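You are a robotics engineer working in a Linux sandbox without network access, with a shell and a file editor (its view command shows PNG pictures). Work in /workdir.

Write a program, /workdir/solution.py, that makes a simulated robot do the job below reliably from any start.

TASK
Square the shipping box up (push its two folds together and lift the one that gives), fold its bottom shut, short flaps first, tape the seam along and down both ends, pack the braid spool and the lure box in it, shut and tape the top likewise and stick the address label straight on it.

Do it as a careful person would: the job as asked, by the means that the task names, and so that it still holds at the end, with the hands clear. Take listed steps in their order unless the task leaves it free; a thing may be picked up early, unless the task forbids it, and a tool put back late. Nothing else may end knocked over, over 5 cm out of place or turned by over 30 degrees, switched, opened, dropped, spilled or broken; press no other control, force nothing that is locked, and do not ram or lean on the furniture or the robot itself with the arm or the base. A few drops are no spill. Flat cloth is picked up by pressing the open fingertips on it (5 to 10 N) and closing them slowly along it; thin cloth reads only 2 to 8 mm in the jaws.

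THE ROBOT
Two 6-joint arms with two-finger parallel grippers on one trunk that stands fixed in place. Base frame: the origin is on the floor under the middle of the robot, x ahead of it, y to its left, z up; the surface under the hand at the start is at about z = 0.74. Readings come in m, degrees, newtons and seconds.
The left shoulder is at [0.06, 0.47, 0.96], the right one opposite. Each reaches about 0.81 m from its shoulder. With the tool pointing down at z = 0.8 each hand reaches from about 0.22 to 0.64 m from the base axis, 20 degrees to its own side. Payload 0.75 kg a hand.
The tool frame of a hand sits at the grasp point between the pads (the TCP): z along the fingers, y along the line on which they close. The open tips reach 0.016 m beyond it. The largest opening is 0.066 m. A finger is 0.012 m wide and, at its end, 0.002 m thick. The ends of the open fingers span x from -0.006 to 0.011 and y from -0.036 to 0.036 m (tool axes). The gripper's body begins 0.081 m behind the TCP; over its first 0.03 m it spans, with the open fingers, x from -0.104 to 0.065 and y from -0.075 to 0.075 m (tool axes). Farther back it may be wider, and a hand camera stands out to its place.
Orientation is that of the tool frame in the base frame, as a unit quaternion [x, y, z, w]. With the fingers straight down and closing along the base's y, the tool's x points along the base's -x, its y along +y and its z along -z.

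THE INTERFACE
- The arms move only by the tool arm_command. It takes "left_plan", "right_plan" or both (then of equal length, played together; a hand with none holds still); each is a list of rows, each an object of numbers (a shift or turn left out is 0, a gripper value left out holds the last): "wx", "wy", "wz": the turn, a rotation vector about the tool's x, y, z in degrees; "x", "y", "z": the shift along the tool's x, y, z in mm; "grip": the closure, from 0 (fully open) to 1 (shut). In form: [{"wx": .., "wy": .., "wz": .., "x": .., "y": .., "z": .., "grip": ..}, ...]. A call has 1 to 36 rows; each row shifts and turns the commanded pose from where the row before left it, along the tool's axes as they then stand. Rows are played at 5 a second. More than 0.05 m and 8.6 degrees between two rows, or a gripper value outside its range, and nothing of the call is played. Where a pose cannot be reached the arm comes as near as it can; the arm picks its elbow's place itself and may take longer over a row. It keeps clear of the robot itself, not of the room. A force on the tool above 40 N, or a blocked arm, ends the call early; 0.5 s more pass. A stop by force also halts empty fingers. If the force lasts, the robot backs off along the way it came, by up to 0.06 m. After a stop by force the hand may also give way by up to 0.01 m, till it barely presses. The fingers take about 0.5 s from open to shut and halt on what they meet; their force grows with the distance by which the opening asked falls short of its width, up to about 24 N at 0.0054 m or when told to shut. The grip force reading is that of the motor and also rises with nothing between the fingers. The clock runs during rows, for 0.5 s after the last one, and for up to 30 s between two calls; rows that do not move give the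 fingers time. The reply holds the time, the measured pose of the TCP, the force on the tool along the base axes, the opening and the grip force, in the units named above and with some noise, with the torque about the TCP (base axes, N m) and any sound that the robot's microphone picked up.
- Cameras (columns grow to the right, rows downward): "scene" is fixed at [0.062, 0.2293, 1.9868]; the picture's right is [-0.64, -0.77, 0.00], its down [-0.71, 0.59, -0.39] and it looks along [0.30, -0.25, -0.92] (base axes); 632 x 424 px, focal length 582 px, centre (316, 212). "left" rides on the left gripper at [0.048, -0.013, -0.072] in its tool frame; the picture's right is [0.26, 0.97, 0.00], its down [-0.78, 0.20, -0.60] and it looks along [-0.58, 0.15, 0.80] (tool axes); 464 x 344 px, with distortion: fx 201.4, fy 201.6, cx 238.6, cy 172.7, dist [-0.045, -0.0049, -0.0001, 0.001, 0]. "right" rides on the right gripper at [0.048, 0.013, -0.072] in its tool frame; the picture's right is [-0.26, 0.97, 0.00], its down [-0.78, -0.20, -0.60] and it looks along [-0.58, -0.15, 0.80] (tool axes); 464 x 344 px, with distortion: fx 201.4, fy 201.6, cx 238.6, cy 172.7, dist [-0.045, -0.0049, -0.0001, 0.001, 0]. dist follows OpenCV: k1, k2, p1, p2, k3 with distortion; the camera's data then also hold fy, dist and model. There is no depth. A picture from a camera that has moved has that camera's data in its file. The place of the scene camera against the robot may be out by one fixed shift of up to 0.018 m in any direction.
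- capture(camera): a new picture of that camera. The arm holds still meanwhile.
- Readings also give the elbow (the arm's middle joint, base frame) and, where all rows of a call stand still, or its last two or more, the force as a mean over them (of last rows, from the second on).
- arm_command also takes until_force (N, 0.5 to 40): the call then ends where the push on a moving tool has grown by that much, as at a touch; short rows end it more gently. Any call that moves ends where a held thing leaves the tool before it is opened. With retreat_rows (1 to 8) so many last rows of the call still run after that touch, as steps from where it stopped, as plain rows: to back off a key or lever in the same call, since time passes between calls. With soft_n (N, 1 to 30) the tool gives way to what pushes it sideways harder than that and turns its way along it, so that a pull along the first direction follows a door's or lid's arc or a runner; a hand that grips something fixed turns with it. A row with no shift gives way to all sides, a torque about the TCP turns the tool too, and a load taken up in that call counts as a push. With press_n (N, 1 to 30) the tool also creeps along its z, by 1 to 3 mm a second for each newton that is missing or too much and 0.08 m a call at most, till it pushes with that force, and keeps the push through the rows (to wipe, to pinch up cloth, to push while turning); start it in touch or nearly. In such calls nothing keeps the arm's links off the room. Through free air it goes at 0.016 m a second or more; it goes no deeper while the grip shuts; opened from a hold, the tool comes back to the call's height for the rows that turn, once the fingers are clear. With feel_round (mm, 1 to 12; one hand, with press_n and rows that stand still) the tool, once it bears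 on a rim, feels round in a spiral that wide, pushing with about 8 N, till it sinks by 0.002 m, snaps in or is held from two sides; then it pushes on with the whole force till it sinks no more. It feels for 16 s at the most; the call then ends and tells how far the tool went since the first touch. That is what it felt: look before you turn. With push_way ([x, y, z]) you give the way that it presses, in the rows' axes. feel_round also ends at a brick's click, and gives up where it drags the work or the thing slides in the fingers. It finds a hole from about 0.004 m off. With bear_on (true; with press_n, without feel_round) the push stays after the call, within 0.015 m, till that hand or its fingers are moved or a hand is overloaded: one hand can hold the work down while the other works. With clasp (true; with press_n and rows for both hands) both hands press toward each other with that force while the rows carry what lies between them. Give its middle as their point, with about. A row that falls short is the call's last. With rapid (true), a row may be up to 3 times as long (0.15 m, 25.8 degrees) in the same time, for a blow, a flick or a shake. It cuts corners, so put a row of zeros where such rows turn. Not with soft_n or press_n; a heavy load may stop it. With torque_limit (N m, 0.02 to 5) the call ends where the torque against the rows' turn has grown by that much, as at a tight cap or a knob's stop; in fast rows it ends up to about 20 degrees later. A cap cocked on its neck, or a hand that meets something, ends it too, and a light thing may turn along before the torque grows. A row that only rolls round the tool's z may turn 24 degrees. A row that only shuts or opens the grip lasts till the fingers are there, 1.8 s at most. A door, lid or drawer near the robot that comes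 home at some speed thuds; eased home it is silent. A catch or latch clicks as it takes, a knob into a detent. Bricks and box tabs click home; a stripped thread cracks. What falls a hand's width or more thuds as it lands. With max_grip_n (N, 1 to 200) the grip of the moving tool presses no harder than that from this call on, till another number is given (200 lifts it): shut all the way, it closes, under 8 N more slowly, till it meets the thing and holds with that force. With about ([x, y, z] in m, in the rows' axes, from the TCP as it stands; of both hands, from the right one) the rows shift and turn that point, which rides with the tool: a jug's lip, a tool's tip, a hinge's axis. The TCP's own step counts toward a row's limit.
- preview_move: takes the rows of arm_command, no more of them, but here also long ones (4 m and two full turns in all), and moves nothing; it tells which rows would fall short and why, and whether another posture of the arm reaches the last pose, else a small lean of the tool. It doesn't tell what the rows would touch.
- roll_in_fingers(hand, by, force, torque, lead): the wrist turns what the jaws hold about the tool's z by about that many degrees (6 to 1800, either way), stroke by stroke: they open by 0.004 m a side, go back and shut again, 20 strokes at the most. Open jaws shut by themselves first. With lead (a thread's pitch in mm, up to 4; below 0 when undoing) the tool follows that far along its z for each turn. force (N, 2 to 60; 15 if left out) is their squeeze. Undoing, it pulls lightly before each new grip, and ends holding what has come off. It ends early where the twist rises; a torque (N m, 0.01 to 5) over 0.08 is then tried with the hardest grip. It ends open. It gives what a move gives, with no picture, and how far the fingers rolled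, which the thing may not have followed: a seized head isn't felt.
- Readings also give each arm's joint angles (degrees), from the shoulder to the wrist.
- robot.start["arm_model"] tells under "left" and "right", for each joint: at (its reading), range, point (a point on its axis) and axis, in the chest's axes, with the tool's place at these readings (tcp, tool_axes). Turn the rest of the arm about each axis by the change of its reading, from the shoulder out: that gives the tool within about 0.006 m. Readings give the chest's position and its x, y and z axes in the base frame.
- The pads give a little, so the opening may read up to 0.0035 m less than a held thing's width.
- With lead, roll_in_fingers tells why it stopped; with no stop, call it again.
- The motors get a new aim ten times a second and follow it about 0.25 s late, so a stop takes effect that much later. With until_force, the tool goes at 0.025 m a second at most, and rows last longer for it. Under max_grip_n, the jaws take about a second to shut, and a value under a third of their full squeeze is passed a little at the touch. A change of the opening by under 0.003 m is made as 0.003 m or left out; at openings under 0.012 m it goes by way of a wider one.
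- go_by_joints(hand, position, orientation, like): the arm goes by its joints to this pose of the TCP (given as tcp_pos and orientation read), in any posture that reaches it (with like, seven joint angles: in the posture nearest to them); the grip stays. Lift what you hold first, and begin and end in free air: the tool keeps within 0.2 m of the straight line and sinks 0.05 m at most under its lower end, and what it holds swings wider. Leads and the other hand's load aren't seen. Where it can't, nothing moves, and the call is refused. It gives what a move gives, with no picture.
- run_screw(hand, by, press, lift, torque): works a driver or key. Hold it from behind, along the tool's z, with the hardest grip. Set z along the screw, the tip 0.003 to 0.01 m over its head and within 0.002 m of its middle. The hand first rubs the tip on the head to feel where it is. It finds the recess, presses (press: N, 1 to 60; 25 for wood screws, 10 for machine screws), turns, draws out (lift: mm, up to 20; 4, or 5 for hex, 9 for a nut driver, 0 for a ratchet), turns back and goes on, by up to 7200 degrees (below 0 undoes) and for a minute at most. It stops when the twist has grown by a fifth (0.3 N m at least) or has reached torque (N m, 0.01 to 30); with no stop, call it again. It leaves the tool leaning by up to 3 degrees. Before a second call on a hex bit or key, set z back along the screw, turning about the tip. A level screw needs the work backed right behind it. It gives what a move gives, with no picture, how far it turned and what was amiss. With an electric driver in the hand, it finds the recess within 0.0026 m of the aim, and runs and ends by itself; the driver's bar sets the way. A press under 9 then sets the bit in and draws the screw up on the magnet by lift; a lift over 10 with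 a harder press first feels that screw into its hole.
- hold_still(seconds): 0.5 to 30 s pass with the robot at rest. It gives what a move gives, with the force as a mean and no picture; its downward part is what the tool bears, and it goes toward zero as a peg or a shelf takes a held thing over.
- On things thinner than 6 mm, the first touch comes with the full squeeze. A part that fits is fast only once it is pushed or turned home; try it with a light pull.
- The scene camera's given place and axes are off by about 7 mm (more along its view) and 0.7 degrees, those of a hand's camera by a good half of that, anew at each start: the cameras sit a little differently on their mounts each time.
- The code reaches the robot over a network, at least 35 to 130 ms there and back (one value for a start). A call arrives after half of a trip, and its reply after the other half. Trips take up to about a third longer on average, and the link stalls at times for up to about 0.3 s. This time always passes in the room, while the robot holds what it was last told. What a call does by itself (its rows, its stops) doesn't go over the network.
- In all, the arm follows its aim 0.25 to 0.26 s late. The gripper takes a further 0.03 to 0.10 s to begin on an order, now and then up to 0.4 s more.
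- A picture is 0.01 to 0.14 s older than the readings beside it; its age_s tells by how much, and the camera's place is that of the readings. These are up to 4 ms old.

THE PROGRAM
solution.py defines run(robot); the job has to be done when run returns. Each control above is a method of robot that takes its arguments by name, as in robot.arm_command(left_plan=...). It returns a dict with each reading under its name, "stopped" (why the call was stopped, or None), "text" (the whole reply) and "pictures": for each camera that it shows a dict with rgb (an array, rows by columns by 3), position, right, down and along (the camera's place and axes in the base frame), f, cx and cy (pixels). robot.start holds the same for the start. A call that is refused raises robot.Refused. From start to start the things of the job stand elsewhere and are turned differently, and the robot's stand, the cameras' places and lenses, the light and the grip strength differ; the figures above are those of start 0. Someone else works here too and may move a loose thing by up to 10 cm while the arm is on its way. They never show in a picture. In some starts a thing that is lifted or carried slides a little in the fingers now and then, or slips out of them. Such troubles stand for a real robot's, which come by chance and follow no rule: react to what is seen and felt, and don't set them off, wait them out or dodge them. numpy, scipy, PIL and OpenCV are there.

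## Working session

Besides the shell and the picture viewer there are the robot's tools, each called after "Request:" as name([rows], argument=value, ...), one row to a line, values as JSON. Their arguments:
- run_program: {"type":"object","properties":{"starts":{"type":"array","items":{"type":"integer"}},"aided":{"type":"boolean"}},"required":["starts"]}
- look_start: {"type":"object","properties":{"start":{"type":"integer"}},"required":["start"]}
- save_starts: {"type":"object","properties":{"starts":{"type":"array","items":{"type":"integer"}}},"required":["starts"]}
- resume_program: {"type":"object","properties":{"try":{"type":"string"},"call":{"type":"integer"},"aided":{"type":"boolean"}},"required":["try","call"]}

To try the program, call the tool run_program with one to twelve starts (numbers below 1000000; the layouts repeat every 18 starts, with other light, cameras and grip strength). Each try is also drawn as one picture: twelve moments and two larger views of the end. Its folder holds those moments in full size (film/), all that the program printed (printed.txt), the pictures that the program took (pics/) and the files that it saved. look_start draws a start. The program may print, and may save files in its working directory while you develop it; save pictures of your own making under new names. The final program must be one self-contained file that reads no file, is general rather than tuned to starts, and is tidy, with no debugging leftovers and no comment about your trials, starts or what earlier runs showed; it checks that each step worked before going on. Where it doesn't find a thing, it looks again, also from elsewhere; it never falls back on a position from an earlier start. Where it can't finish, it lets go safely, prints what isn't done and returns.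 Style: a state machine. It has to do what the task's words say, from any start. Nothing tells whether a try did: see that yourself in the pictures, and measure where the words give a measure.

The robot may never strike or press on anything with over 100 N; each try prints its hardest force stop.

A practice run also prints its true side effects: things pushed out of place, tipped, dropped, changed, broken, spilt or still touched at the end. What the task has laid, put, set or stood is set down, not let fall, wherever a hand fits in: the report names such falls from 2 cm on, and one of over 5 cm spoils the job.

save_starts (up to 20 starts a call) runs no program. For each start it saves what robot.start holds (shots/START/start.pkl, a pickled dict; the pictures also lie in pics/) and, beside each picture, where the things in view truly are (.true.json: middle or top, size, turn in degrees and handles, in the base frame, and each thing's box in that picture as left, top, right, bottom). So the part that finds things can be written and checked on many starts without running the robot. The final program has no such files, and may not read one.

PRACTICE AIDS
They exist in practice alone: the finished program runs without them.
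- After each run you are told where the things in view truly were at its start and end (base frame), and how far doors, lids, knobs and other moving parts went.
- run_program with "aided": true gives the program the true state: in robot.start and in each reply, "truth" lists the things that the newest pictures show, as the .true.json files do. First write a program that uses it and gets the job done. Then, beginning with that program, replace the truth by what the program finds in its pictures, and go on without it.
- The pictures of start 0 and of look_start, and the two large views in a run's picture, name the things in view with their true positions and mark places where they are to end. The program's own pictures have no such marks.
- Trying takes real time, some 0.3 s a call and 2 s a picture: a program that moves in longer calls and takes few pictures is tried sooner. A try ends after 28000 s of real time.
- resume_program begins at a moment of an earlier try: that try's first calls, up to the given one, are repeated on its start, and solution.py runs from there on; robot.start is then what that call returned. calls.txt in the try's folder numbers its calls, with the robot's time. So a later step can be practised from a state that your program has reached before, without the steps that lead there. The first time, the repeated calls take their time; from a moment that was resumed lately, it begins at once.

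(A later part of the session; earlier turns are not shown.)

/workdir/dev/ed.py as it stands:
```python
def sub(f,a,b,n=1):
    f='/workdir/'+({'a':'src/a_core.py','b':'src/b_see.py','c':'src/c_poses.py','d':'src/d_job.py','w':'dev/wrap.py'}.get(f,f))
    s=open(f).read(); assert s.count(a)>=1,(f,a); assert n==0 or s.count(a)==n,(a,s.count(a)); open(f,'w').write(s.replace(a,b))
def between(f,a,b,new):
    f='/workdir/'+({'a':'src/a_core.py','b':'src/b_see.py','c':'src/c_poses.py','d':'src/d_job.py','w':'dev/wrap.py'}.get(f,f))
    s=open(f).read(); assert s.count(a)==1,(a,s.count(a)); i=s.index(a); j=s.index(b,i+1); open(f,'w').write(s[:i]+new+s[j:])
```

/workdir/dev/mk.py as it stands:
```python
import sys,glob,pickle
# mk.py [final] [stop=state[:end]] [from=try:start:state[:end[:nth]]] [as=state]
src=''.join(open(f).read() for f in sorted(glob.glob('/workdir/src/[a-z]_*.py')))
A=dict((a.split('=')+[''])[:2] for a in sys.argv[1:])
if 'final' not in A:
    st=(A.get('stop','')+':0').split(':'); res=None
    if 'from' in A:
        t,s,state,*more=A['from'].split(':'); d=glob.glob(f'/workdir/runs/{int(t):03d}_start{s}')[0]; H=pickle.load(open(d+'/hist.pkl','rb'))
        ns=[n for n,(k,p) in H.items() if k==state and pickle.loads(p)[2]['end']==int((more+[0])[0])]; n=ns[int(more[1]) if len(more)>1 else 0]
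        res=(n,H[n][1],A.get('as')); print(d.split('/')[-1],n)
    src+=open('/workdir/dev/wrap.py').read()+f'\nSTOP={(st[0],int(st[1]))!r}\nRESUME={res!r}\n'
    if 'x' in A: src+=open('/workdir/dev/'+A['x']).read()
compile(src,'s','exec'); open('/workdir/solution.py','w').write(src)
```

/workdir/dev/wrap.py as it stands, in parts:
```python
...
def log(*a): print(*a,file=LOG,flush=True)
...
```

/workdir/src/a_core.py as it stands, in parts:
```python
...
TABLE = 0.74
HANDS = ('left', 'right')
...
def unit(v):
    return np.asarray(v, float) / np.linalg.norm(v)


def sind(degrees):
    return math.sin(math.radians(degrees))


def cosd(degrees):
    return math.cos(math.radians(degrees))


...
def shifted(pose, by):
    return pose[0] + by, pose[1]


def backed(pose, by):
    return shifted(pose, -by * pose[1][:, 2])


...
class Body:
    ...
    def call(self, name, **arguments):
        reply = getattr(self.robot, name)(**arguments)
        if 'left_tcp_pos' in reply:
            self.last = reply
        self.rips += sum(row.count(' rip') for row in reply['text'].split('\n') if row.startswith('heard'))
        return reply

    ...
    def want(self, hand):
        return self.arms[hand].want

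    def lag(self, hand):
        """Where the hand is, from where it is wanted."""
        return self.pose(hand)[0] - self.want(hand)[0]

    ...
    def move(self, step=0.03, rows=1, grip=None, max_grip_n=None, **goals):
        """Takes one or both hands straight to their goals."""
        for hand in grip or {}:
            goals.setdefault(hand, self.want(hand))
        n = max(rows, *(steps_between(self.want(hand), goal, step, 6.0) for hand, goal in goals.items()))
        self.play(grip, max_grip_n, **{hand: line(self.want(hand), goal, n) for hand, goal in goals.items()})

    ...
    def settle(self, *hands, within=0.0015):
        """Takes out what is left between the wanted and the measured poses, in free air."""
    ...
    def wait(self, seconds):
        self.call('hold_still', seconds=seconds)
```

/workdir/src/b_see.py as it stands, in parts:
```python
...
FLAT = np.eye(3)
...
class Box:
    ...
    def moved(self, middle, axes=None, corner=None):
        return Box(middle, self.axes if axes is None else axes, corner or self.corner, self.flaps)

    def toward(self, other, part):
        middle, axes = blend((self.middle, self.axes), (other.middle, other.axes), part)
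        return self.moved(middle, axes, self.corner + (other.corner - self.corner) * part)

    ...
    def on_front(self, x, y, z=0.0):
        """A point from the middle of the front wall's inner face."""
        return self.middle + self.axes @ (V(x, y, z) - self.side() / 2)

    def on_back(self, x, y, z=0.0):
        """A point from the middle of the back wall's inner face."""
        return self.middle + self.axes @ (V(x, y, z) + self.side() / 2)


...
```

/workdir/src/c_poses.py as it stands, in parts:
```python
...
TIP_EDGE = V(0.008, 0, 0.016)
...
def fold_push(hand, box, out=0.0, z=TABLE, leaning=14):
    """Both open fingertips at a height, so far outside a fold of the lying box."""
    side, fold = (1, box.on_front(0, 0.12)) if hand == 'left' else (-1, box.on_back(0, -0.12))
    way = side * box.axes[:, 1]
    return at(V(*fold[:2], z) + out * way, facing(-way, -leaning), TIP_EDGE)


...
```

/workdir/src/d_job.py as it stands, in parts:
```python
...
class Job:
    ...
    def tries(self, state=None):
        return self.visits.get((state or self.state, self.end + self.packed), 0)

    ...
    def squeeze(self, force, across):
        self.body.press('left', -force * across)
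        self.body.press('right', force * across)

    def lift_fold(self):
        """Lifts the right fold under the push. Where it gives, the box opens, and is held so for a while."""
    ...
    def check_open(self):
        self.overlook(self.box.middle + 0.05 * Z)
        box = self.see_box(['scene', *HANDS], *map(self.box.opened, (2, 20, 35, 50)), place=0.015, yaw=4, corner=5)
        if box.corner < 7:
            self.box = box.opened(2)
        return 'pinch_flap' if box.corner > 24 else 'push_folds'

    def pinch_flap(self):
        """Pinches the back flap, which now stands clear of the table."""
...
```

```bash
cd /workdir; grep -v "cap " runs/104_start43/log.txt | sed 's/ [-0-9?]* [-0-9?]* [-0-9?]* [-0-9?]*\]/]/; s/w6[0-9.]* g0//g' | cut -c1-170
```

```text
== place_blank end 0 at call 44 cpu 0
#45 t118 |l 360 241 1015 e 0 -2 -2 F -6 5 -2  || 400 -175 747 yaw 90 up 0.00 c2 [? 0 0 -0]
      fit orange share 0.66
      thing 245 198 740 91
      fit white share 1.00
      thing 390 172 740 0
      fit white share 0.95
      thing 516 140 815 0
#48 t128 |r 501 -472 1031 e 1 -2 1 F -6 -1 -3  || 400 -175 747 yaw 90 up 0.00 c2 [? 0 0 -0]
      fit red share 0.67
      thing 373 -514 769 11
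      fit card share 1.00
      seen 399 -174 747 yaw 91 up 0.00 c2 [0 0 0 0] ERR -1 1 0 [-0.1 -0.   0.6] c0
#54 t139 |l 357 -83 880 e -3 -2 3 F -5 8 1 w0.0 g22 |r 402 -335 901 e 21 -11 15 F 4 1 -2 w0.0 g23 || 400 -175 747 yaw 90 up 0.00 c2 [0 0 0 ?]
#55 t140 |l 357 -83 880 e -3 -2 3 F -4 10 1 w0.0 g22 |r 381 -324 885 e 0 0 -1 F 7 1 -1 w0.0 g22
      fit card share 0.99
      seen 398 -174 747 yaw 90 up 0.00 c2 [0 0 0 0] ERR -2 1 0 [-0.1 -0.   0.4] c0
#59 t142 |l 358 -83 780 e -1 -2 3 F -0 0 1 w0.0 g23 |r 381 -322 785 e 0 1 0 F 1 0 3 w0.0 g22
#60 t144 |l 357 -83 769 e -3 -2 7 F -6 12 15 w0.0 g22 |r 379 -324 771 e -2 0 0 F -2 -3 15 w0.0 g23
#61 t145 |l 355 -74 770 e -6 -8 8 F 3 -11 4 w0.0 g22 |r 385 -314 771 e 5 -5 0 F -5 -6 10 w0.0 g22 || 402 -166 746 yaw 92 up 0.00 c2 [0 0 0 ?]
#62 t146 |l 356 -73 769 e -5 -7 7 F -0 -3 9 w0.0 g22 |r 384 -312 771 e 4 -4 1 F -3 -7 11 w0.0 g23 || 402 -164 747 yaw 91 up 0.00 c2 [0 0 0 ?]
#63 t148 |l 362 -66 858 e 0 0 -4 F 0 1 -4 w0.0 g22 |r 380 -308 869 e 0 1 -1 F 0 1 -4 w0.0 g23 || 403 -162 747 yaw 91 up 0.00 c2 [0 0 0 ?]
      fit card share 0.98
      seen 401 -160 747 yaw 91 up 0.00 c2 [0 0 0 0] ERR -2 2 0 [-0.1 -0.   0.3] c0
== push_folds end 0 at call 66 cpu 7
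#67 t155 |l 398 62 863 e 0 -1 -1 F 4 -4 -1  |r 407 -383 864 e 2 -1 0 F -3 -0 1 
      fit card share 0.81
      seen 401 -163 747 yaw 91 up 0.00 c2 [0 0 0 0] ERR -2 -1 0 [-0.1 -0.   0.1] c0
#71 t156 |l 401 59 826 e 2 -1 2 F 2 -2 2  |r 404 -385 823 e -1 0 0 F 1 1 2 
#72 t157 |l 399 60 824 e 0 0 1 F 1 -1 2 
#73 t159 |l 398 58 770 e -1 -2 1 F 2 -1 3  |r 404 -386 768 e 0 -1 -1 F -0 1 3 
#74 t161 |l 398 59 757 e -1 -1 4 F -2 4 8  |r 405 -386 756 e 1 -1 3 F -1 -1 14 w66.1 g1
== lift_fold end 0 at call 74 cpu 7
#75 t163 |l 398 58 757 e 0 -1 3 F -3 6 8  |r 404 -387 761 e 0 -3 -2 F 3 -0 -5 
#76 t164 |r 403 -384 762 e -1 0 -1 F 2 -0 -3 
#77 t165 |r 403 -384 762 e -1 0 -1 F 3 -0 -4 
#78 t167 |l 400 53 757 e 1 -1 3 F -7 16 7  |r 402 -382 762 e -2 -3 -1 F 1 -10 -4  || 403 -165 747 yaw 91 up 0.00 c2 [0 0 0 ?]
#79 t168 |l 401 53 757 e 2 -1 3 F -5 20 8  |r 401 -382 762 e -3 -3 -1 F 2 -14 -2 
#80 t170 |l 401 53 757 e 2 -1 3 F -5 20 8  |r 403 -382 770 e -2 -3 -1 F 1 -15 -3  || 404 -165 750 yaw 91 up 0.00 c4 [0 0 0 ?]
#81 t172 |l 401 52 757 e 2 -2 3 F -2 10 6  |r 406 -381 783 e 2 -4 0 F 0 -9 -4  || 404 -166 756 yaw 91 up 0.00 c7 [0 0 0 ?]
#82 t174 |l 401 52 757 e 2 -2 3 F -3 10 5  |r 406 -380 797 e 2 -6 0 F -0 -8 -5  || 404 -165 763 yaw 91 up 0.00 c7 [0 0 0 ?]
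#83 t176 |l 401 53 757 e 2 -1 3 F -5 11 6  |r 408 -374 829 e 4 -13 0 F -0 -9 -3  || 402 -162 779 yaw 90 up 0.00 c8 [0 0 0 ?]
#84 t179 |l 401 53 757 e 2 0 3 F -4 10 5  |r 405 -382 766 e 1 -3 0 F -0 -3 3  || 403 -165 748 yaw 90 up 0.00 c3 [0 0 0 ?]
#85 t181 |l 399 54 757 e 0 -6 3 F 6 -7 -1  |r 405 -385 763 e 1 0 0 F 2 -0 3  || 403 -166 747 yaw 90 up 0.00 c2 [0 0 0 ?]
#86 t184 |l 397 60 889 e -1 0 -4 F -1 1 -4  |r 406 -385 894 e 2 0 1 F 1 1 -4 
== check_open end 0 at call 86 cpu 7
#87 t192 |l 351 29 991 e 28 8 -35 F 7 -9 1  |r 392 -322 1027 e 29 -21 -67 F 1 0 -4 
#88 t196 |l 324 20 1022 e 1 -1 -4 F 6 -8 2  |r 364 -302 1095 e 0 -1 1 F 1 0 -4 
      fit card share 1.00
      fit card share 1.00
      fit card share 1.00
      fit card share 0.33
      seen 401 -165 748 yaw 90 up 0.00 c2 [0 0 0 0] ERR -2 1 1 [-0.1 -0.   0.3] c0
== push_folds end 0 at call 91 cpu 8
#92 t205 |l 377 38 918 e -22 -20 54 F -6 7 -1  |r 409 -348 937 e 7 39 74 F 0 1 2 
#93 t209 |l 400 55 864 e 0 -3 0 F -4 5 1  |r 403 -386 864 e 1 1 0 F 0 1 2 
      fit card share 0.77
      seen 402 -166 747 yaw 90 up 0.00 c2 [0 0 0 0] ERR -1 0 0 [-0.1 -0.   0.5] c0
#97 t211 |l 400 55 821 e 1 -1 -2 F -1 1 2  |r 404 -387 824 e 1 1 1 F 1 1 3 
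#98 t212 |l 398 57 820 e -2 1 -4 F 3 -4 -3  |r 404 -388 823 e 0 1 0 F 1 0 2 
#99 t213 |l 398 58 819 e -2 1 -4 F 2 -2 -2 
#100 t215 |l 401 56 771 e 1 -1 2 F 1 -1 2  |r 404 -388 769 e 1 0 0 F 2 1 2 
#101 t217 |l 401 57 757 e 1 0 4 F -3 4 8  |r 404 -388 756 e 1 0 3 F -3 1 13 
== lift_fold end 0 at call 101 cpu 9
#102 t219 |l 401 56 757 e 2 0 3 F -6 6 6  |r 404 -389 765 e 0 -2 0 F 3 -1 -4 
#103 t220 |r 406 -387 767 e 3 0 2 F -0 -1 -4 
#104 t221 |r 404 -387 765 e 0 0 0 F 5 2 -4 
#105 t222 |l 404 52 757 e 5 1 3 F -6 15 6  |r 403 -384 765 e -1 -1 0 F 3 -9 -3 
#106 t224 |l 405 51 757 e 6 0 3 F -1 19 8  |r 401 -384 764 e -2 -2 -1 F 2 -18 -2  || 404 -167 747 yaw 90 up 0.00 c2 [0 0 0 ?]
#107 t226 |l 372 16 760 e -28 -35 6 F -4 5 1  |r 392 -356 773 e -11 26 -1 F 1 0 -4  || 394 -206 747 yaw 97 up 0.00 c2 [0 0 0 ?]
#108 t228 |l 388 31 760 e -11 -20 7 F -3 2 2  |r 399 -364 785 e -4 16 0 F 0 0 -4 
#109 t230 |l 395 37 759 e -5 -13 6 F -3 2 2  |r 403 -371 799 e 0 6 0 F -1 -1 -3 
#110 t232 |l 397 40 759 e -3 -11 5 F -2 2 1  |r 403 -361 831 e 0 3 0 F 0 -0 -4 
#111 t240 |l 397 40 759 e -3 -11 5 F -2 2 2  |r 401 -274 911 e -2 44 25 F -5 -2 -1 
#112 t247 |l 397 40 759 e -3 -11 5 F -2 3 2  |r 401 -314 885 e -2 4 0 F 7 4 -2 
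#113 t250 |l 398 49 757 e -1 -8 3 F 5 -8 -1  |r 402 -363 841 e -1 1 0 F 1 1 3 
#114 t252 |l 401 57 890 e 1 1 -3 F -0 0 -4  |r 404 -387 894 e 0 2 0 F -0 1 -4 
== check_open end 0 at call 114 cpu 9
#115 t260 |l 352 26 991 e 29 8 -34 F 6 -9 0  |r 392 -325 1026 e 28 -21 -69 F -0 -1 -4 
#116 t264 |l 324 18 1023 e 1 0 -2 F 6 -8 1  |r 363 -304 1094 e 0 0 0 F 1 -0 -4 
      fit card share 0.98
      fit card share 0.98
      fit card share 0.97
      fit card share 0.38
      seen 392 -206 748 yaw 97 up 0.00 c2 [0 0 0 0] ERR -2 0 1 [-0.1 -0.   0. ] c0
== push_folds end 0 at call 119 cpu 10
#120 t273 |l 353 11 929 e -11 -4 65 F -6 8 -1  |r 422 -385 926 e 4 42 62 F 0 -0 3 
#121 t278 |l 367 15 866 e 2 0 2 F -6 8 0  |r 418 -426 863 e -1 1 -1 F 1 1 2 
      fit card share 0.78
      seen 392 -208 747 yaw 97 up 0.00 c2 [0 0 0 0] ERR -1 -1 0 [-0.1 -0.   0.1] c0
#125 t279 |l 368 13 825 e 2 -1 2 F 1 -1 2  |r 419 -429 823 e 0 -1 0 F -0 0 2 
#126 t280 |l 365 12 823 e 0 -1 -1 F 1 1 1 
#127 t282 |l 365 12 770 e 0 -1 2 F 2 -1 1  |r 423 -424 773 e 3 4 4 F -2 3 9 
#128 t284 |l 365 13 756 e -1 0 4 F -3 7 8  |r 420 -428 756 e 1 1 3 F -2 -0 12 
== lift_fold end 0 at call 128 cpu 10
#129 t285 |l 365 13 757 e -1 0 3 F -6 10 6  |r 418 -429 759 e -1 -2 -1 F 4 -0 -4 
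#130 t286 |r 422 -427 761 e 3 0 1 F -0 -1 -3 
#131 t287 |r 420 -427 761 e 0 1 0 F 6 -1 -3 
#132 t289 |l 368 8 756 e 2 1 3 F -8 20 8  |r 417 -425 760 e -2 -2 0 F 6 -10 -3  || 394 -209 747 yaw 96 up 0.00 c2 [0 0 0 ?]
#133 t291 |l 371 7 756 e 5 0 3 F -5 22 11  |r 416 -426 761 e -3 -3 0 F 1 -20 -2  || 395 -209 747 yaw 96 up 0.00 c2 [0 0 0 ?]
#134 t293 |l 370 7 757 e 4 -1 3 F -4 22 9  |r 416 -425 768 e -3 -4 -1 F 5 -19 -3  || 396 -210 750 yaw 97 up 0.00 c4 [0 0 0 ?]
#135 t295 |l 369 6 756 e 3 -1 3 F -6 16 5 w65.8 g1 |r 415 -425 779 e -3 -5 -2 F 4 -9 -3  || 395 -210 755 yaw 97 up 0.00 c7 [0 0 0 ?]
#136 t297 |l 369 6 756 e 3 -1 3 F -1 7 4  |r 416 -424 794 e -2 -7 -1 F 2 -8 -4  || 394 -210 762 yaw 97 up 0.00 c7 [0 0 0 ?]
#137 t298 |l 368 8 756 e 2 0 3 F -4 11 8 w66.1 g1 |r 419 -417 827 e 2 -13 0 F 0 -9 -3  || 392 -207 778 yaw 96 up 0.00 c7 [0 0 0 ?]
#138 t301 |l 368 8 756 e 2 0 3 F -3 11 7  |r 418 -425 763 e -1 -3 -1 F 0 -4 2  || 393 -210 747 yaw 96 up 0.00 c2 [0 0 0 ?]
#139 t304 |l 366 9 756 e 0 -5 3 F 6 -9 -2  |r 418 -426 760 e -2 2 0 F -4 1 2  || 393 -210 746 yaw 96 up 0.00 c2 [0 0 0 ?]
#140 t306 |l 364 13 890 e -1 0 -3 F -1 1 -3  |r 420 -427 894 e 0 1 0 F 0 1 -4  || 393 -210 747 yaw 96 up 0.00 c2 [0 0 0 ?]
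== check_open end 0 at call 140 cpu 11
#141 t314 |l 336 -14 990 e 21 10 -36 F 5 -10 2  |r 387 -363 1034 e 33 -17 -61 F 0 -0 -3 
#142 t319 |l 314 -24 1021 e -1 -1 -5 F 4 -7 1  |r 354 -345 1094 e -1 1 0 F 2 -0 -2 
      fit card share 1.00
      fit card share 1.00
      fit card share 1.00
      fit card share 0.23
      seen 391 -209 747 yaw 97 up 0.00 c2 [0 0 0 0] ERR -1 1 1 [-0.1 -0.   0.4] c0
== push_folds end 0 at call 145 cpu 12
#146 t328 |l 347 -8 924 e -18 -20 60 F 1 -2 2  |r 416 -394 934 e -2 36 70 F 0 0 2 
#147 t332 |l 364 10 865 e -1 -2 1 F 1 -2 2  |r 416 -428 863 e -2 3 -1 F 1 0 3 
      fit card share 0.75
      seen 392 -209 747 yaw 97 up 0.00 c2 [0 0 0 0] ERR -1 2 0 [-0.1 -0.   0.7] c0
#151 t334 |l 365 11 825 e 0 -1 1 F 1 -3 2  |r 417 -429 824 e -2 1 0 F 1 0 1 
#152 t335 |l 365 11 824 e 0 -1 0 F 1 -2 2  |r 419 -429 823 e 0 0 0 F -5 -0 1 
#153 t336 |l 365 11 769 e 0 -1 1 F -0 -2 2  |r 418 -428 769 e -1 1 0 F 1 0 3 
#154 t338 |l 365 12 756 e 0 0 4 F -5 7 8  |r 419 -428 756 e -1 1 3 F -2 -1 11 w66.1 g1
== lift_fold end 0 at call 154 cpu 12
#155 t340 |l 366 12 757 e 0 0 3 F -6 7 7  |r 418 -428 761 e -1 1 -1 F 5 -1 -6 
#156 t341 |r 421 -427 763 e 2 1 1 F 2 -1 -4 
#157 t342 |r 418 -426 763 e -2 2 0 F 5 1 -3 
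#158 t344 |l 370 8 757 e 4 1 3 F -8 19 8  |r 415 -426 762 e -3 -2 -1 F 4 -10 -3 
#159 t346 |l 372 7 756 e 6 0 3 F -2 22 12  |r 415 -426 762 e -3 -3 -1 F 3 -20 -4  || 393 -211 747 yaw 96 up 0.00 c2 [0 0 0 ?]
#160 t348 |l 372 5 757 e 6 -2 3 F -2 19 9  |r 415 -428 770 e -4 -5 -1 F 2 -21 -4 w65.8 g1 || 393 -212 751 yaw 96 up 0.00 c5 [0 0 0 ?]
#161 t349 |l 370 5 757 e 4 -1 3 F -4 15 7  |r 416 -425 782 e -2 -4 0 F 6 -12 -3  || 393 -211 756 yaw 97 up 0.00 c8 [0 0 0 ?]
#162 t351 |l 369 6 757 e 4 0 3 F -4 12 6  |r 415 -424 795 e -3 -6 -2 F 3 -8 -4  || 391 -210 762 yaw 96 up 0.00 c9 [0 0 0 ?]
#163 t353 |l 367 3 756 e 1 -3 3 F -4 7 2  |r 415 -401 829 e -1 4 0 F 1 -0 -5  || 392 -215 747 yaw 97 up 0.00 c2 [0 0 0 ?]
#164 t361 |l 367 4 756 e 1 -3 3 F -4 8 3  |r 403 -315 910 e -7 45 26 F -4 -3 -0 
#165 t369 |l 367 4 756 e 1 -3 3 F -3 8 3  |r 407 -355 884 e -3 5 1 F 0 0 2 
#166 t371 |l 364 8 756 e -1 -5 3 F 5 -10 -1  |r 414 -403 839 e -2 2 -1 F 0 1 3 
#167 t374 |l 366 14 888 e 1 1 -6 F 0 1 -4  |r 418 -427 894 e -1 3 1 F 1 1 -4 
== check_open end 0 at call 167 cpu 12
#168 t382 |l 335 -15 989 e 22 9 -36 F 6 -10 2  |r 387 -365 1035 e 32 -17 -60 F 2 -0 -2 
#169 t386 |l 314 -24 1020 e 0 0 -5 F 4 -8 0  |r 353 -346 1094 e -2 1 0 F -0 0 -3 
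      fit card share 1.00
      fit card share 1.00
      fit card share 1.00
      fit card share 0.22
      seen 390 -214 747 yaw 97 up 0.00 c2 [0 0 0 0] ERR -2 1 1 [-0.1 -0.   0.4] c0
== push_folds end 0 at call 172 cpu 13
#173 t395 |l 345 -11 924 e -17 -18 60 F 0 -0 1  |r 415 -398 934 e -4 37 70 F 1 1 3 
#174 t400 |l 360 5 864 e -2 -2 1 F 0 -2 4  |r 416 -432 863 e -2 3 0 F -0 -0 2 
      fit card share 0.73
      seen 391 -213 747 yaw 98 up 0.00 c2 [0 0 0 0] ERR -1 2 0 [-0.1 -0.   0.7] c0
#178 t401 |l 360 6 825 e -1 -1 1 F 1 -2 2  |r 418 -432 823 e -3 2 -1 F 0 -1 2 
#179 t402 |l 360 7 824 e -1 -1 0 F 1 -2 2  |r 420 -434 824 e 0 -1 0 F -5 -1 2 
#180 t404 |l 360 8 768 e -2 0 -1 F -2 1 1  |r 420 -432 769 e 0 1 1 F 1 0 2 
#181 t406 |l 360 9 757 e -2 1 4 F -7 10 12  |r 420 -433 756 e 0 0 3 F -3 -0 9 
== lift_fold end 0 at call 181 cpu 14
#182 t408 |l 361 7 757 e 0 0 3 F -8 11 10  |r 419 -433 764 e -1 0 -1 F 5 -0 -4 
#183 t409 |r 423 -432 766 e 3 0 2 F -0 1 -4 
#184 t410 |r 419 -431 764 e -1 1 -1 F 4 1 -4 
#185 t412 |l 366 2 756 e 4 1 3 F -7 17 7  |r 418 -430 764 e -1 -3 -1 F 5 -10 -4 
#186 t414 |l 369 1 757 e 6 0 3 F -2 19 9  |r 415 -431 764 e -4 -4 -1 F 3 -21 -4  || 394 -215 747 yaw 97 up 0.00 c2 [0 0 0 ?]
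#187 t416 |l 369 1 757 e 7 -1 3 F -3 21 8  |r 414 -431 772 e -5 -5 -2 F 1 -23 -4  || 395 -215 751 yaw 97 up 0.00 c5 [0 0 0 ?]
#188 t417 |l 367 1 757 e 5 -1 3 F -6 18 7  |r 416 -430 783 e -3 -5 -1 F 4 -12 -4  || 393 -215 757 yaw 97 up 0.00 c9 [0 0 0 ?]
#189 t419 |l 367 1 757 e 5 0 3 F -3 11 4 w65.8 g1 |r 417 -427 798 e -1 -6 -1 F 5 -7 -4  || 391 -214 764 yaw 97 up 0.00 c10 [0 0 0 ?]
#190 t421 |l 365 0 756 e 3 -1 3 F -2 5 4  |r 416 -406 831 e -1 3 0 F 0 -0 -4  || 392 -217 747 yaw 97 up 0.00 c2 [0 0 0 ?]
#191 t429 |l 365 0 756 e 3 -2 3 F -2 6 2  |r 404 -320 912 e -7 44 27 F -3 -2 -1 
#192 t437 |l 365 0 757 e 3 -2 3 F -2 5 2  |r 408 -360 885 e -3 4 0 F 1 -0 2  || 392 -218 747 yaw 97 up 0.00 c2 [0 0 0 ?]
#193 t439 |l 362 3 756 e 1 -5 3 F 6 -10 -0  |r 414 -408 841 e -2 1 0 F -0 1 2 
#194 t442 |l 361 9 888 e 0 2 -5 F 0 -0 -4  |r 419 -432 894 e -1 1 1 F 0 0 -3 
== check_open end 0 at call 194 cpu 14
#195 t450 |l 332 -20 989 e 20 9 -37 F 5 -10 2  |r 387 -369 1035 e 34 -18 -60 F 2 -0 -2 
#196 t454 |l 313 -29 1020 e 0 -1 -6 F 3 -8 1  |r 352 -352 1095 e -1 -1 0 F 2 -1 -2 
      fit card share 1.00
      fit card share 1.00
      fit card share 1.00
      fit card share 0.24
      seen 390 -217 747 yaw 98 up 0.00 c2 [0 0 0 0] ERR -2 1 0 [-0.1 -0.   0.2] c0
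== push_folds end 0 at call 199 cpu 15
#200 t464 |l 343 -14 921 e -17 -17 58 F -4 4 1  |r 416 -402 934 e -3 35 71 F 1 0 2 
#201 t468 |l 359 3 863 e -1 -1 -1 F 1 -1 2  |r 418 -435 863 e -2 2 -1 F -1 2 1 
      fit card share 0.75
      seen 391 -215 747 yaw 98 up 0.00 c2 [0 0 0 0] ERR -1 3 0 [-0.1 -0.   0.5] c0
#205 t470 |l 359 5 824 e -1 -1 0 F 1 -2 2  |r 420 -435 823 e -2 1 -1 F 0 -1 3 
#206 t471 |r 423 -436 823 e 1 0 0 F -4 0 0 
#207 t472 |l 360 5 769 e 0 0 0 F 2 -1 2  |r 419 -434 769 e -3 2 0 F -2 -0 3 
#208 t474 |l 360 6 756 e 0 0 4 F -4 5 8  |r 420 -433 756 e -2 2 3 F -3 -1 9 
== lift_fold end 0 at call 208 cpu 16
#209 t476 |l 361 5 757 e 1 1 3 F -5 8 8  |r 419 -434 760 e -2 1 -1 F 4 -1 -5 
#210 t477 |r 426 -433 763 e 4 1 2 F 1 0 -3 
#211 t478 |r 421 -433 762 e -1 1 1 F 5 -0 -3 
#212 t480 |l 366 1 757 e 5 1 3 F -7 18 7  |r 419 -432 761 e -2 -3 0 F 6 -10 -3  || 391 -217 747 yaw 97 up 0.00 c2 [0 0 0 ?]
#213 t482 |l 368 0 757 e 7 0 3 F -4 22 10  |r 417 -433 761 e -4 -3 0 F 6 -20 -4  || 393 -217 747 yaw 97 up 0.00 c2 [0 0 0 ?]
#214 t484 |l 368 -1 757 e 7 -1 3 F -2 20 6  |r 416 -433 769 e -4 -4 -1 F 4 -23 -4  || 394 -217 750 yaw 98 up 0.00 c4 [0 0 0 ?]
#215 t485 |l 367 -2 756 e 6 -1 3 F -5 19 8  |r 419 -432 781 e -1 -5 0 F 5 -14 -4  || 393 -218 756 yaw 98 up 0.00 c8 [0 0 0 ?]
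#216 t487 |l 365 -1 756 e 5 0 3 F -4 11 6 w65.8 g1 |r 417 -431 793 e -3 -7 -2 F 4 -6 -4  || 392 -217 762 yaw 97 up 0.00 c10 [0 0 0 ?]
#217 t489 |l 364 -3 756 e 3 -2 3 F -4 8 4  |r 417 -409 827 e -1 2 0 F 0 -0 -4  || 393 -220 747 yaw 98 up 0.00 c2 [0 0 0 ?]
#218 t497 |l 363 -3 757 e 3 -3 3 F -4 8 4  |r 405 -322 907 e -7 44 25 F -1 -2 -2 
#219 t505 |l 363 -3 757 e 3 -3 3 F -4 8 3  |r 409 -362 880 e -3 4 -1 F -0 0 2 
#220 t507 |l 361 1 756 e 1 -5 3 F 6 -10 1  |r 416 -410 837 e -2 2 0 F -0 0 3  || 393 -221 747 yaw 98 up 0.00 c2 [0 0 0 ?]
#221 t510 |l 360 7 887 e 0 2 -7 F -0 1 -3  |r 420 -435 893 e -1 1 0 F -0 2 -3 
== check_open end 0 at call 221 cpu 16
#222 t518 |l 332 -21 989 e 19 10 -37 F 4 -7 1  |r 387 -373 1035 e 34 -19 -60 F 1 -1 -3 
#223 t522 |l 311 -31 1018 e -2 -1 -8 F 2 -3 -2  |r 352 -355 1094 e -1 -1 -1 F 0 -1 -2 
      fit card share 1.00
      fit card share 1.00
      fit card share 1.00
      fit card share 0.25
      seen 391 -220 747 yaw 98 up 0.00 c2 [0 0 0 0] ERR -2 1 0 [-0.1 -0.   0.2] c0
== push_folds end 0 at call 226 cpu 18
#227 t532 |l 343 -17 923 e -16 -17 59 F -0 -1 2  |r 419 -405 935 e -4 35 71 F 1 -0 2 
#228 t536 |l 357 -1 863 e -2 -1 0 F 0 -1 3  |r 421 -439 862 e -2 1 -2 F 2 -1 1 
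      fit card share 0.69
      fit card share 0.72
      seen 392 -220 747 yaw 99 up 0.00 c2 [0 0 0 0] ERR -1 1 0 [-0.1 -0.   0.5] c0
#232 t539 |l 358 -1 823 e 0 -1 0 F 1 -1 3  |r 423 -439 823 e -2 1 0 F -0 0 2 
#233 t540 |r 427 -441 823 e 2 -1 0 F -6 1 0 
#234 t541 |r 423 -440 823 e -2 0 -1 F 1 -0 2 
#235 t544 |l 359 0 768 e 0 -1 0 F 0 -1 2  |r 423 -439 768 e -1 1 -1 F -0 -0 2 
#236 t545 |l 359 0 756 e 0 0 4 F -3 5 9  |r 423 -439 755 e -2 1 3 F -3 0 11 
== lift_fold end 0 at call 236 cpu 20
#237 t547 |l 359 0 757 e 0 1 3 F -5 8 9  |r 421 -440 760 e -3 -1 -2 F 2 -1 -4 
#238 t548 |r 427 -439 763 e 3 0 1 F 1 -1 -4 
#239 t549 |r 424 -437 762 e 0 2 0 F 5 0 -3 
#240 t551 |l 364 -5 756 e 4 1 3 F -7 18 7  |r 422 -437 762 e -1 -3 0 F 6 -9 -3  || 393 -222 747 yaw 98 up 0.00 c2 [0 0 0 ?]
#241 t553 |l 367 -6 757 e 7 0 3 F -7 23 8  |r 420 -438 762 e -3 -4 0 F 4 -19 -3  || 393 -223 747 yaw 98 up 0.00 c2 [0 0 0 ?]
#242 t555 |l 365 -6 757 e 6 0 3 F -4 6 2  |r 421 -438 769 e -3 -5 -2 F -0 -0 1 
    !! stopped in row 6 (right hand): the arm was blocked (hand on something outside); the commanded pose is now the measured one []
   TROUBLE in lift_fold
== recover end 0 at call 242 cpu 20
#243 t557 |l 365 -2 916 e 2 -3 10 F -1 -0 -4  |r 426 -446 923 e 4 -1 4 F 1 0 -3  || 393 -224 747 yaw 98 up 0.00 c2 [0 0 0 ?]
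#244 t558 |l 366 -2 917 e 0 0 1 F -1 0 -2 
#245 t559 |r 427 -447 924 e 1 -1 1 F -1 0 -3 
== check_open end 0 at call 245 cpu 20
#246 t567 |l 335 -27 992 e 21 9 -33 F 7 -9 2  |r 388 -380 1044 e 34 -22 -50 F 1 -0 -4 
#247 t571 |l 313 -36 1020 e -1 0 -5 F 1 -4 -2  |r 355 -360 1095 e 1 -1 1 F 1 0 -2 
      fit card share 1.00
      fit card share 1.00
      fit card share 1.00
      fit card share 0.20
      seen 391 -223 747 yaw 98 up 0.00 c2 [0 0 0 0] ERR -2 1 0 [-0.1 -0.   0.3] c0
== recover end 0 at call 250 cpu 21
#251 t575 |l 305 -19 1167 e -2 -1 1 F -6 11 -8  |r 355 -362 1238 e 1 2 0 F -6 -1 -6  LIMl 1 || 393 -224 747 yaw 98 up 0.00 c2 [0 0 ? ?]
#252 t576 |l 306 -20 1168 e 1 -1 1 F -2 2 -2  LIMl 1
#253 t577 |r 357 -362 1239 e 2 0 0 F -5 -2 -7 
== leave end 0 at call 253 cpu 21
#254 t582 |l 301 420 1051 e 1 0 1 F 4 -1 3  |r 300 -521 1080 e 0 -1 0 F 3 -0 3  LIMl 2 || 393 -224 747 yaw 98 up 0.00 c2 [? ? 0 ?]
```

```bash
cd /workdir && sed -n 110,117p runs/100_start19/log.txt | sed 's/.*||//' | cut -c1-80; python3 - <<'E'
import sys; sys.path.insert(0,'dev')
from ed import *
between('d','    def lift_fold(self):','    def check_open(self):','''    def lift_fold(self):
        """Lifts the right fold under the push. Where it gives, the box opens, and is held so for a while."""
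        body, box = self.body, self.box
        below = (0.0055, 0.004)[(self.tries() - 1) % 2] - body.lag('right')[2]

        def push(corner, force, out=0.0):
            opened = box.opened(corner)
            z = opened.on_back(0, 0)[2] - below - min(0.0005 * (corner - 2), 0.014)
            self.squeeze(force, box.axes[:, 1])
            body.move(rows=5, left=fold_push('left', box, out), right=fold_push('right', opened, out, z, 14 - 0.2 * corner))
            left, right = (p + R @ TIP_EDGE for p, R in map(body.pose, HANDS))
            return np.linalg.norm(left - right)
        push(box.corner, 0, 0.005)
        body.settle('right', within=0.0008)
        push(box.corner, 4)
        shut = push(box.corner, 9)
        for corner in (6, 12, 18, 24, 30, 36, 42, 48, 54, 60, 66):
            apart = push(corner, min(9, 3.4 / sind(corner)))
            log('apart', corner, round(1000 * (shut - apart), 1))
        body.wait(10)
        for corner, force in ((58, 2), (50, 0), (42, 0)):
            push(corner, force)
        push(34, 0, 0.006)
        body.move(0.015, **{hand: fold_push(hand, box, 0.006, 0.88) for hand in HANDS})
        return 'check_open'

''')
E
cat > dev/P2 <<'E'
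#!/bin/bash
# P2 try start fromstate nlines
f=$(ls -d /workdir/runs/$(printf %03d $1)_start$2)/log.txt
awk "/^== $3/{f=1} f" $f | grep -v "cap \|fit \|thing" | sed 's/ [-0-9?]* [-0-9?]* [-0-9?]* [-0-9?]*\]/]/; s/w6[0-9.]* g[01]//g; s/ t[0-9]* |/|/; s/ up 0.00//; s/\[[-0? ]*\]//; s/ end 0 at call.*//' | cut -c1-160 | head -${4:-40}
E
chmod +x dev/P2; cat > dev/once.py <<'E'

MOST_VISITS=1
E
python3 dev/mk.py from=104:43:lift_fold stop=fold_short_flaps x=once.py
```

```text
== open_box end 0 at call 87 cpu 8
 394 -109 906 yaw 7 up -0.99 c72 [-8 0 -31 0 0 -0 0 -0]
 399 -124 905 yaw 6 up -1.00 c88 [-10 0 -29 0 0 -0 0 -0]
 402 -128 904 yaw 10 up -1.00 c135 [-7 0 -29 0 0 -0 0 -0]
#91 t211
 387 -109 881 yaw -35 up -1.00 c92 [-11 0 -28 0 4 -0 0 -0]
 389 -105 876 yaw -36 up -1.00 c92 [-1 0 -30 0 1 -0 0 0]
#94 t222 |l 391 34 1031 e -1 8 -9 F 2 -1 2 w39.5 g0 |r 318 -238 1046 e 1 -1 3 F 
104_start43 74
```

Request:
resume_program(try="104_start43", call=74, aided=true)

```text
start 43: the program ran to its end; ended at 227 s after 30 calls; force stops 0; side effects: none; picture: runs/105_start43/film.png
truly, at the start (base frame, m): braid spool middle [0.394, 0.173, 0.76], turned -99.0 degrees; shipping box inside top [0.355, -0.09, 0.828], turned -90.0 degrees; lure box middle [0.249, 0.2, 0.757], turned 90.0 degrees; address label middle [0.52, 0.14, 0.815], turned -90.0 degrees; shipping box left bottom flap middle [0.31, -0.055, 0.749], turned to 0.0 degrees (shut 90.0, open 0.0); shipping box front bottom flap middle [0.306, -0.09, 0.742], turned to 0.0 degrees (shut 90.0, open 0.0); shipping box left wall middle [0.4, -0.055, 0.749], turned to 2.0 degrees (shut 90.0, open 0.0); shipping box left top flap middle [0.49, -0.055, 0.749], turned to 0.0 degrees (shut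 90.0, open 0.0); shipping box back bottom flap middle [0.306, -0.26, 0.752], turned to 0.0 degrees (shut 90.0, open 0.0); shipping box front top flap middle [0.494, -0.09, 0.742], turned to 0.0 degrees (shut 90.0, open 0.0); shipping box back wall middle [0.4, -0.26, 0.752], turned to 178.0 degrees (shut 90.0, open 0.0); label feeder middle [0.546, 0.14, 0.777], turned -90.0 degrees; shipping box back top flap middle [0.494, -0.26, 0.752], turned to 0.0 degrees (shut 90.0, open 0.0); black crank grip middle [0.43, 0.485, 0.766], turned -90.0 degrees; leaflet middle [0.734, -0.175, 0.873], turned -90.0 degrees
truly, at the end (base frame, m): shipping box middle [0.4, -0.075, 0.742], turned -90.0 degrees; braid spool middle [0.394, 0.173, 0.76], turned -99.0 degrees; shipping box inside top [0.356, -0.075, 0.828], turned -90.0 degrees; lure box middle [0.249, 0.2, 0.757], turned 90.0 degrees; address label middle [0.52, 0.14, 0.815], turned -90.0 degrees; black crank grip middle [0.43, 0.485, 0.766], turned -90.0 degrees; red tape gun middle [0.414, -0.491, 0.769], turned 10.0 degrees; gold cap nut middle [0.5, 0.5, 0.757], turned -90.0 degrees; shipping box right bottom flap middle [0.311, -0.275, 0.773], turned to 0.0 degrees (shut 90.0, open 0.0); shipping box back bottom flap middle [0.307, -0.233, 0.808], turned to 0.0 degrees (shut 90.0, open 0.0); parts board middle [0.505, 0.585, 0.751], turned -90.0 degrees; crank arm middle [0.573, 0.51, 0.772], turned -180.0 degrees; shipping box right wall middle [0.401, -0.275, 0.773], turned to 21.5 degrees (shut 90.0, open 0.0); shipping box back wall middle [0.401, -0.233, 0.808], turned to 158.5 degrees (shut 90.0, open 0.0); shipping box back top flap middle [0.495, -0.233, 0.808], turned to 0.0 degrees (shut 90.0, open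 0.0)
truly, parts that move: shipping box left bottom flap turns from 90 (shut) to 0 (open) degrees: 0 at the start, 0 to 0 on the way, 0 at the end; shipping box front bottom flap turns from 90 (shut) to 0 (open) degrees: 0 at the start, 0 to 0 on the way, 0 at the end; shipping box left wall turns from 90 (shut) to 0 (open) degrees: 2 at the start, 2 to 67 on the way, 21.5 at the end; shipping box left top flap turns from 90 (shut) to 0 (open) degrees: 0 at the start, 0 to 0 on the way, 0 at the end; shipping box back bottom flap turns from 90 (shut) to 0 (open) degrees: 0 at the start, 0 to 0 on the way, 0 at the end; shipping box front top flap turns from 90 (shut) to 0 (open) degrees: 0 at the start, 0 to 0 on the way, 0 at the end; shipping box back wall turns from 90 (shut) to 0 (open) degrees: 178 at the start, 113 to 178 on the way, 158.5 at the end; shipping box back top flap turns from 90 (shut) to 0 (open) degrees: 0 at the start, 0 to 0 on the way, 0 at the end
Not done: square the box up, fold the bottom shut, tape the bottom, pack the box, fold the top shut, tape the top, stick the label on
```

```bash
cd /workdir && dev/P2 105 43 lift_fold 60
```

```text
== lift_fold
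#75|l 398 58 757 e -1 -1 3 F -4 5 7  |r 405 -387 760 e 0 -2 -2 F 5 -1 -5  || 403 -162 747 yaw 91 c2 
#76|r 404 -384 761 e 0 0 0 F 4 -0 -4 
#77|l 401 54 757 e 2 0 3 F -7 16 6  |r 401 -382 761 e -3 -3 -1 F -1 -9 -2  || 403 -165 747 yaw 91 c2 
#78|l 402 53 757 e 3 -1 3 F -3 20 10  |r 402 -382 761 e -2 -3 -1 F 4 -16 -2  || 404 -165 747 yaw 91 c2 
#79|l 401 52 757 e 2 -2 3 F -3 22 7  |r 403 -382 770 e -1 -4 -2 F 2 -18 -3  || 403 -166 750 yaw 91 c4 
apart 6 0.4
#80|l 401 52 757 e 2 -2 3 F -3 21 8  |r 406 -380 787 e 2 -5 0 F 0 -18 -3  || 403 -165 758 yaw 91 c10 
apart 12 1.6
#81|l 401 52 757 e 2 -2 3 F -3 20 8  |r 406 -376 802 e 2 -6 1 F -1 -19 -2  || 403 -163 766 yaw 91 c15 
apart 18 3.6
#82|l 401 52 757 e 2 -2 3 F -3 19 7  |r 407 -372 816 e 3 -8 2 F 0 -20 0  || 403 -161 773 yaw 91 c20 
apart 24 5.9
#83|l 401 52 757 e 2 -1 3 F -4 19 8  |r 408 -366 831 e 5 -11 3 F -1 -18 1  || 402 -158 780 yaw 91 c25 
apart 30 9.0
#84|l 401 53 757 e 2 -1 3 F -3 14 7  |r 409 -357 848 e 6 -12 5 F -1 -17 4  || 402 -154 788 yaw 90 c32 
apart 36 13.7
#85|l 401 53 757 e 2 -1 3 F -4 16 7  |r 410 -347 862 e 7 -13 5 F -1 -16 5  || 402 -149 795 yaw 90 c37 
apart 42 19.4
#86|l 401 53 757 e 2 -1 3 F -5 17 6  |r 410 -333 878 e 7 -13 9 F -2 -16 9  || 402 -143 803 yaw 90 c44 
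apart 48 27.1
#87|l 401 53 757 e 2 -1 3 F -5 14 7  |r 411 -318 893 e 7 -11 11 F -4 -16 11  || 402 -135 810 yaw 90 c51 
apart 54 36.3
#88|l 401 53 757 e 2 -1 3 F -4 14 6  |r 410 -301 905 e 7 -9 14 F -8 -16 15  || 402 -127 817 yaw 90 c59 
apart 60 47.6
#89|l 401 53 757 e 2 0 3 F -4 14 7  |r 410 -280 916 e 8 -5 17 F -8 -14 21 w66.1 g2 || 403 -116 822 yaw 91 c67 
apart 66 61.3
#90 t195
#91|l 401 53 757 e 2 0 3 F -5 11 7  |r 411 -306 901 e 8 -10 13 F 3 -9 14  || 403 -129 815 yaw 91 c56 
#92|l 401 54 757 e 2 0 3 F -4 7 6  |r 411 -327 884 e 7 -11 11 F 2 -6 9  || 403 -139 806 yaw 90 c47 
#93|l 401 54 757 e 2 0 3 F -4 7 7  |r 410 -348 860 e 6 -14 3 F 1 -8 8  || 402 -149 794 yaw 90 c36 
#94|l 400 57 757 e 1 -3 3 F 6 -7 0  |r 405 -359 838 e 1 -4 0 F 2 -2 3  || 401 -153 784 yaw 90 c28 
#95|l 398 60 889 e -1 0 -4 F -0 1 -5  |r 404 -384 894 e 0 1 0 F 1 1 -3  || 401 -154 775 yaw 90 c22 
== check_open
#96|l 351 29 991 e 27 7 -35 F 4 -7 1  |r 392 -322 1027 e 28 -21 -68 F 1 -0 -3 
#97|l 323 22 1022 e 0 0 -4 F 2 -2 -1  |r 363 -302 1095 e 0 -1 1 F 0 -1 -3 
      seen 399 -153 776 yaw 91 c22  ERR -2 1 1 [0.1 0.  0.6] c1
== recover
#101|l 319 35 1164 e 0 0 -2 F -6 8 -6  |r 361 -306 1238 e -2 1 0 F -6 -3 -8  || 401 -154 775 yaw 90 c22 
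#102|l 321 35 1165 e 2 0 1 F -2 4 -2 
#103|r 362 -305 1239 e 1 1 0 F -7 -1 -8 
== leave
#104|l 300 421 1051 e 0 1 1 F 4 -1 3  |r 301 -519 1080 e 1 1 0 F 5 0 2  || 401 -154 775 yaw 90 c22 
```

```bash
cd /workdir && python3 - <<'E'
import sys; sys.path.insert(0,'dev')
from ed import *
between('d','    def lift_fold(self):','    def check_open(self):','''    def lift_fold(self):
        """Lifts the right fold as it gives, while the left one slides toward it, till the box is square.
        Then it lets the box spring back as far as it will."""
        body, box = self.body, self.box
        goal = box.moved((0.36, max(box.middle[1] - 0.15, -0.38), box.middle[2]), FLAT)
        below = (0.0055, 0.0045)[(self.tries() - 1) % 2] - body.lag('right')[2] + 0.006 * (box.corner > 2)

        def push(corner, force, out=0.0):
            """Gives how far the fingertips are apart, and how far the folds should be."""
            opened = box.toward(goal, 1 - cosd(corner) / cosd(box.corner)).opened(corner)
            left, right = opened.on_front(0, 0.12), opened.on_back(0, -0.12)
            self.squeeze(force, unit(left - right))
            body.move(rows=5, left=fold_push('left', opened, out, TABLE + 0.0002 * max(corner - 62, 0), max(14, corner - 50)),
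                      right=fold_push('right', opened, out, right[2] - below, 14))
            tips = [p + R @ TIP_EDGE for p, R in map(body.pose, HANDS)]
            return np.linalg.norm([tips[0] - tips[1], left - right], axis=1)
        push(box.corner, 0, 0.005)
        body.settle('right', within=0.0008)
        push(box.corner, 4)
        shut = push(box.corner, 9)
        for corner in np.linspace(box.corner + 4, 90, 15):
            gave, due = shut - push(corner, min(10, 6 / sind(corner)))
            log('gave', round(corner), round(1000 * gave, 1), round(1000 * due, 1))
            if not 0.5 * due - 0.0025 < gave < due + 0.025:
                break
        else:
            body.wait(5)
        rest = max(box.corner, corner - 52)
        for part in np.linspace(0.8, 0, 5):
            push(rest + part * (corner - rest), 4 * part, 0.008 * (part == 0))
        body.move(0.015, **{hand: shifted(backed(body.want(hand), 0.03), 0.06 * Z) for hand in HANDS})
        self.box = box.toward(goal, 1 - cosd(rest) / cosd(box.corner))
        return 'check_open'

''')
sub('d',"""        if box.corner < 7:
            self.box = box.opened(2)
        return 'pinch_flap' if box.corner > 24 else 'push_folds'
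""","""        if box.corner < 7:
            self.box = box.opened(2)
            return 'place_blank'
        return 'pinch_flap' if box.corner > 28 else 'push_folds'
""")
E
python3 dev/mk.py from=104:43:lift_fold stop=fold_short_flaps x=once.py
```

```text
104_start43 74
```

Request:
resume_program(try="104_start43", call=74, aided=true)

```text
start 43: the program ran to its end; ended at 230 s after 36 calls; force stops 1, the hardest at 41 N; side effects: none; picture: runs/106_start43/film.png
truly, at the start (base frame, m): braid spool middle [0.394, 0.173, 0.76], turned -99.0 degrees; shipping box inside top [0.355, -0.09, 0.828], turned -90.0 degrees; lure box middle [0.249, 0.2, 0.757], turned 90.0 degrees; address label middle [0.52, 0.14, 0.815], turned -90.0 degrees; shipping box left bottom flap middle [0.31, -0.055, 0.749], turned to 0.0 degrees (shut 90.0, open 0.0); shipping box front bottom flap middle [0.306, -0.09, 0.742], turned to 0.0 degrees (shut 90.0, open 0.0); shipping box left wall middle [0.4, -0.055, 0.749], turned to 2.0 degrees (shut 90.0, open 0.0); shipping box left top flap middle [0.49, -0.055, 0.749], turned to 0.0 degrees (shut 90.0, open 0.0); shipping box back bottom flap middle [0.306, -0.26, 0.752], turned to 0.0 degrees (shut 90.0, open 0.0); shipping box front top flap middle [0.494, -0.09, 0.742], turned to 0.0 degrees (shut 90.0, open 0.0); shipping box back wall middle [0.4, -0.26, 0.752], turned to 178.0 degrees (shut 90.0, open 0.0); label feeder middle [0.546, 0.14, 0.777], turned -90.0 degrees; shipping box back top flap middle [0.494, -0.26, 0.752], turned to 0.0 degrees (shut 90.0, open 0.0); black crank grip middle [0.43, 0.485, 0.766], turned -90.0 degrees; leaflet middle [0.734, -0.175, 0.873], turned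 -90.0 degrees
truly, at the end (base frame, m): shipping box middle [0.383, -0.252, 0.742], turned -88.0 degrees; braid spool middle [0.394, 0.173, 0.76], turned -99.0 degrees; shipping box inside top [0.338, -0.253, 0.828], turned -88.0 degrees; lure box middle [0.249, 0.2, 0.757], turned 90.0 degrees; address label middle [0.52, 0.14, 0.815], turned -90.0 degrees; shipping box back bottom flap middle [0.293, -0.37, 0.871], turned to 0.0 degrees (shut 90.0, open 0.0); shipping box back wall middle [0.387, -0.367, 0.871], turned to 132.7 degrees (shut 90.0, open 0.0); shipping box right bottom flap middle [0.299, -0.434, 0.805], turned to 0.0 degrees (shut 90.0, open 0.0); shipping box right wall middle [0.389, -0.431, 0.805], turned to 47.3 degrees (shut 90.0, open 0.0); black crank grip middle [0.43, 0.485, 0.766], turned -90.0 degrees; shipping box back top flap middle [0.481, -0.364, 0.871], turned to 0.0 degrees (shut 90.0, open 0.0); shipping box right top flap middle [0.479, -0.428, 0.805], turned to -0.0 degrees (shut 90.0, open 0.0); red tape gun middle [0.414, -0.491, 0.769], turned 10.0 degrees; gold cap nut middle [0.5, 0.5, 0.757], turned -90.0 degrees; parts board middle [0.505, 0.585, 0.751], turned -90.0 degrees; crank arm middle [0.573, 0.51, 0.772], turned -180.0 degrees
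truly, parts that move: shipping box left bottom flap turns from 90 (shut) to 0 (open) degrees: 0 at the start, 0 to 0 on the way, 0 at the end; shipping box front bottom flap turns from 90 (shut) to 0 (open) degrees: 0 at the start, 0 to 0.7 on the way, 0.7 at the end; shipping box left wall turns from 90 (shut) to 0 (open) degrees: 2 at the start, 2 to 107 on the way, 47.3 at the end; shipping box left top flap turns from 90 (shut) to 0 (open) degrees: 0 at the start, 0 to 0 on the way, 0 at the end; shipping box back bottom flap turns from 90 (shut) to 0 (open) degrees: 0 at the start, 0 to 0 on the way, 0 at the end; shipping box front top flap turns from 90 (shut) to 0 (open) degrees: 0 at the start, 0 to 0.2 on the way, 0.1 at the end; shipping box back wall turns from 90 (shut) to 0 (open) degrees: 178 at the start, 73 to 178 on the way, 132.7 at the end; shipping box back top flap turns from 90 (shut) to 0 (open) degrees: 0 at the start, 0 to 0 on the way, 0 at the end
Trouble in lift_fold: stopped in row 4 (right hand): the force on the tool passed its limit at 41 N (the readings are from after the stop); the commanded pose is now the measured one
Trouble in pinch_flap: a pose was out of reach
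Not done: square the box up, fold the bottom shut, tape the bottom, pack the box, fold the top shut, tape the top, stick the label on
```

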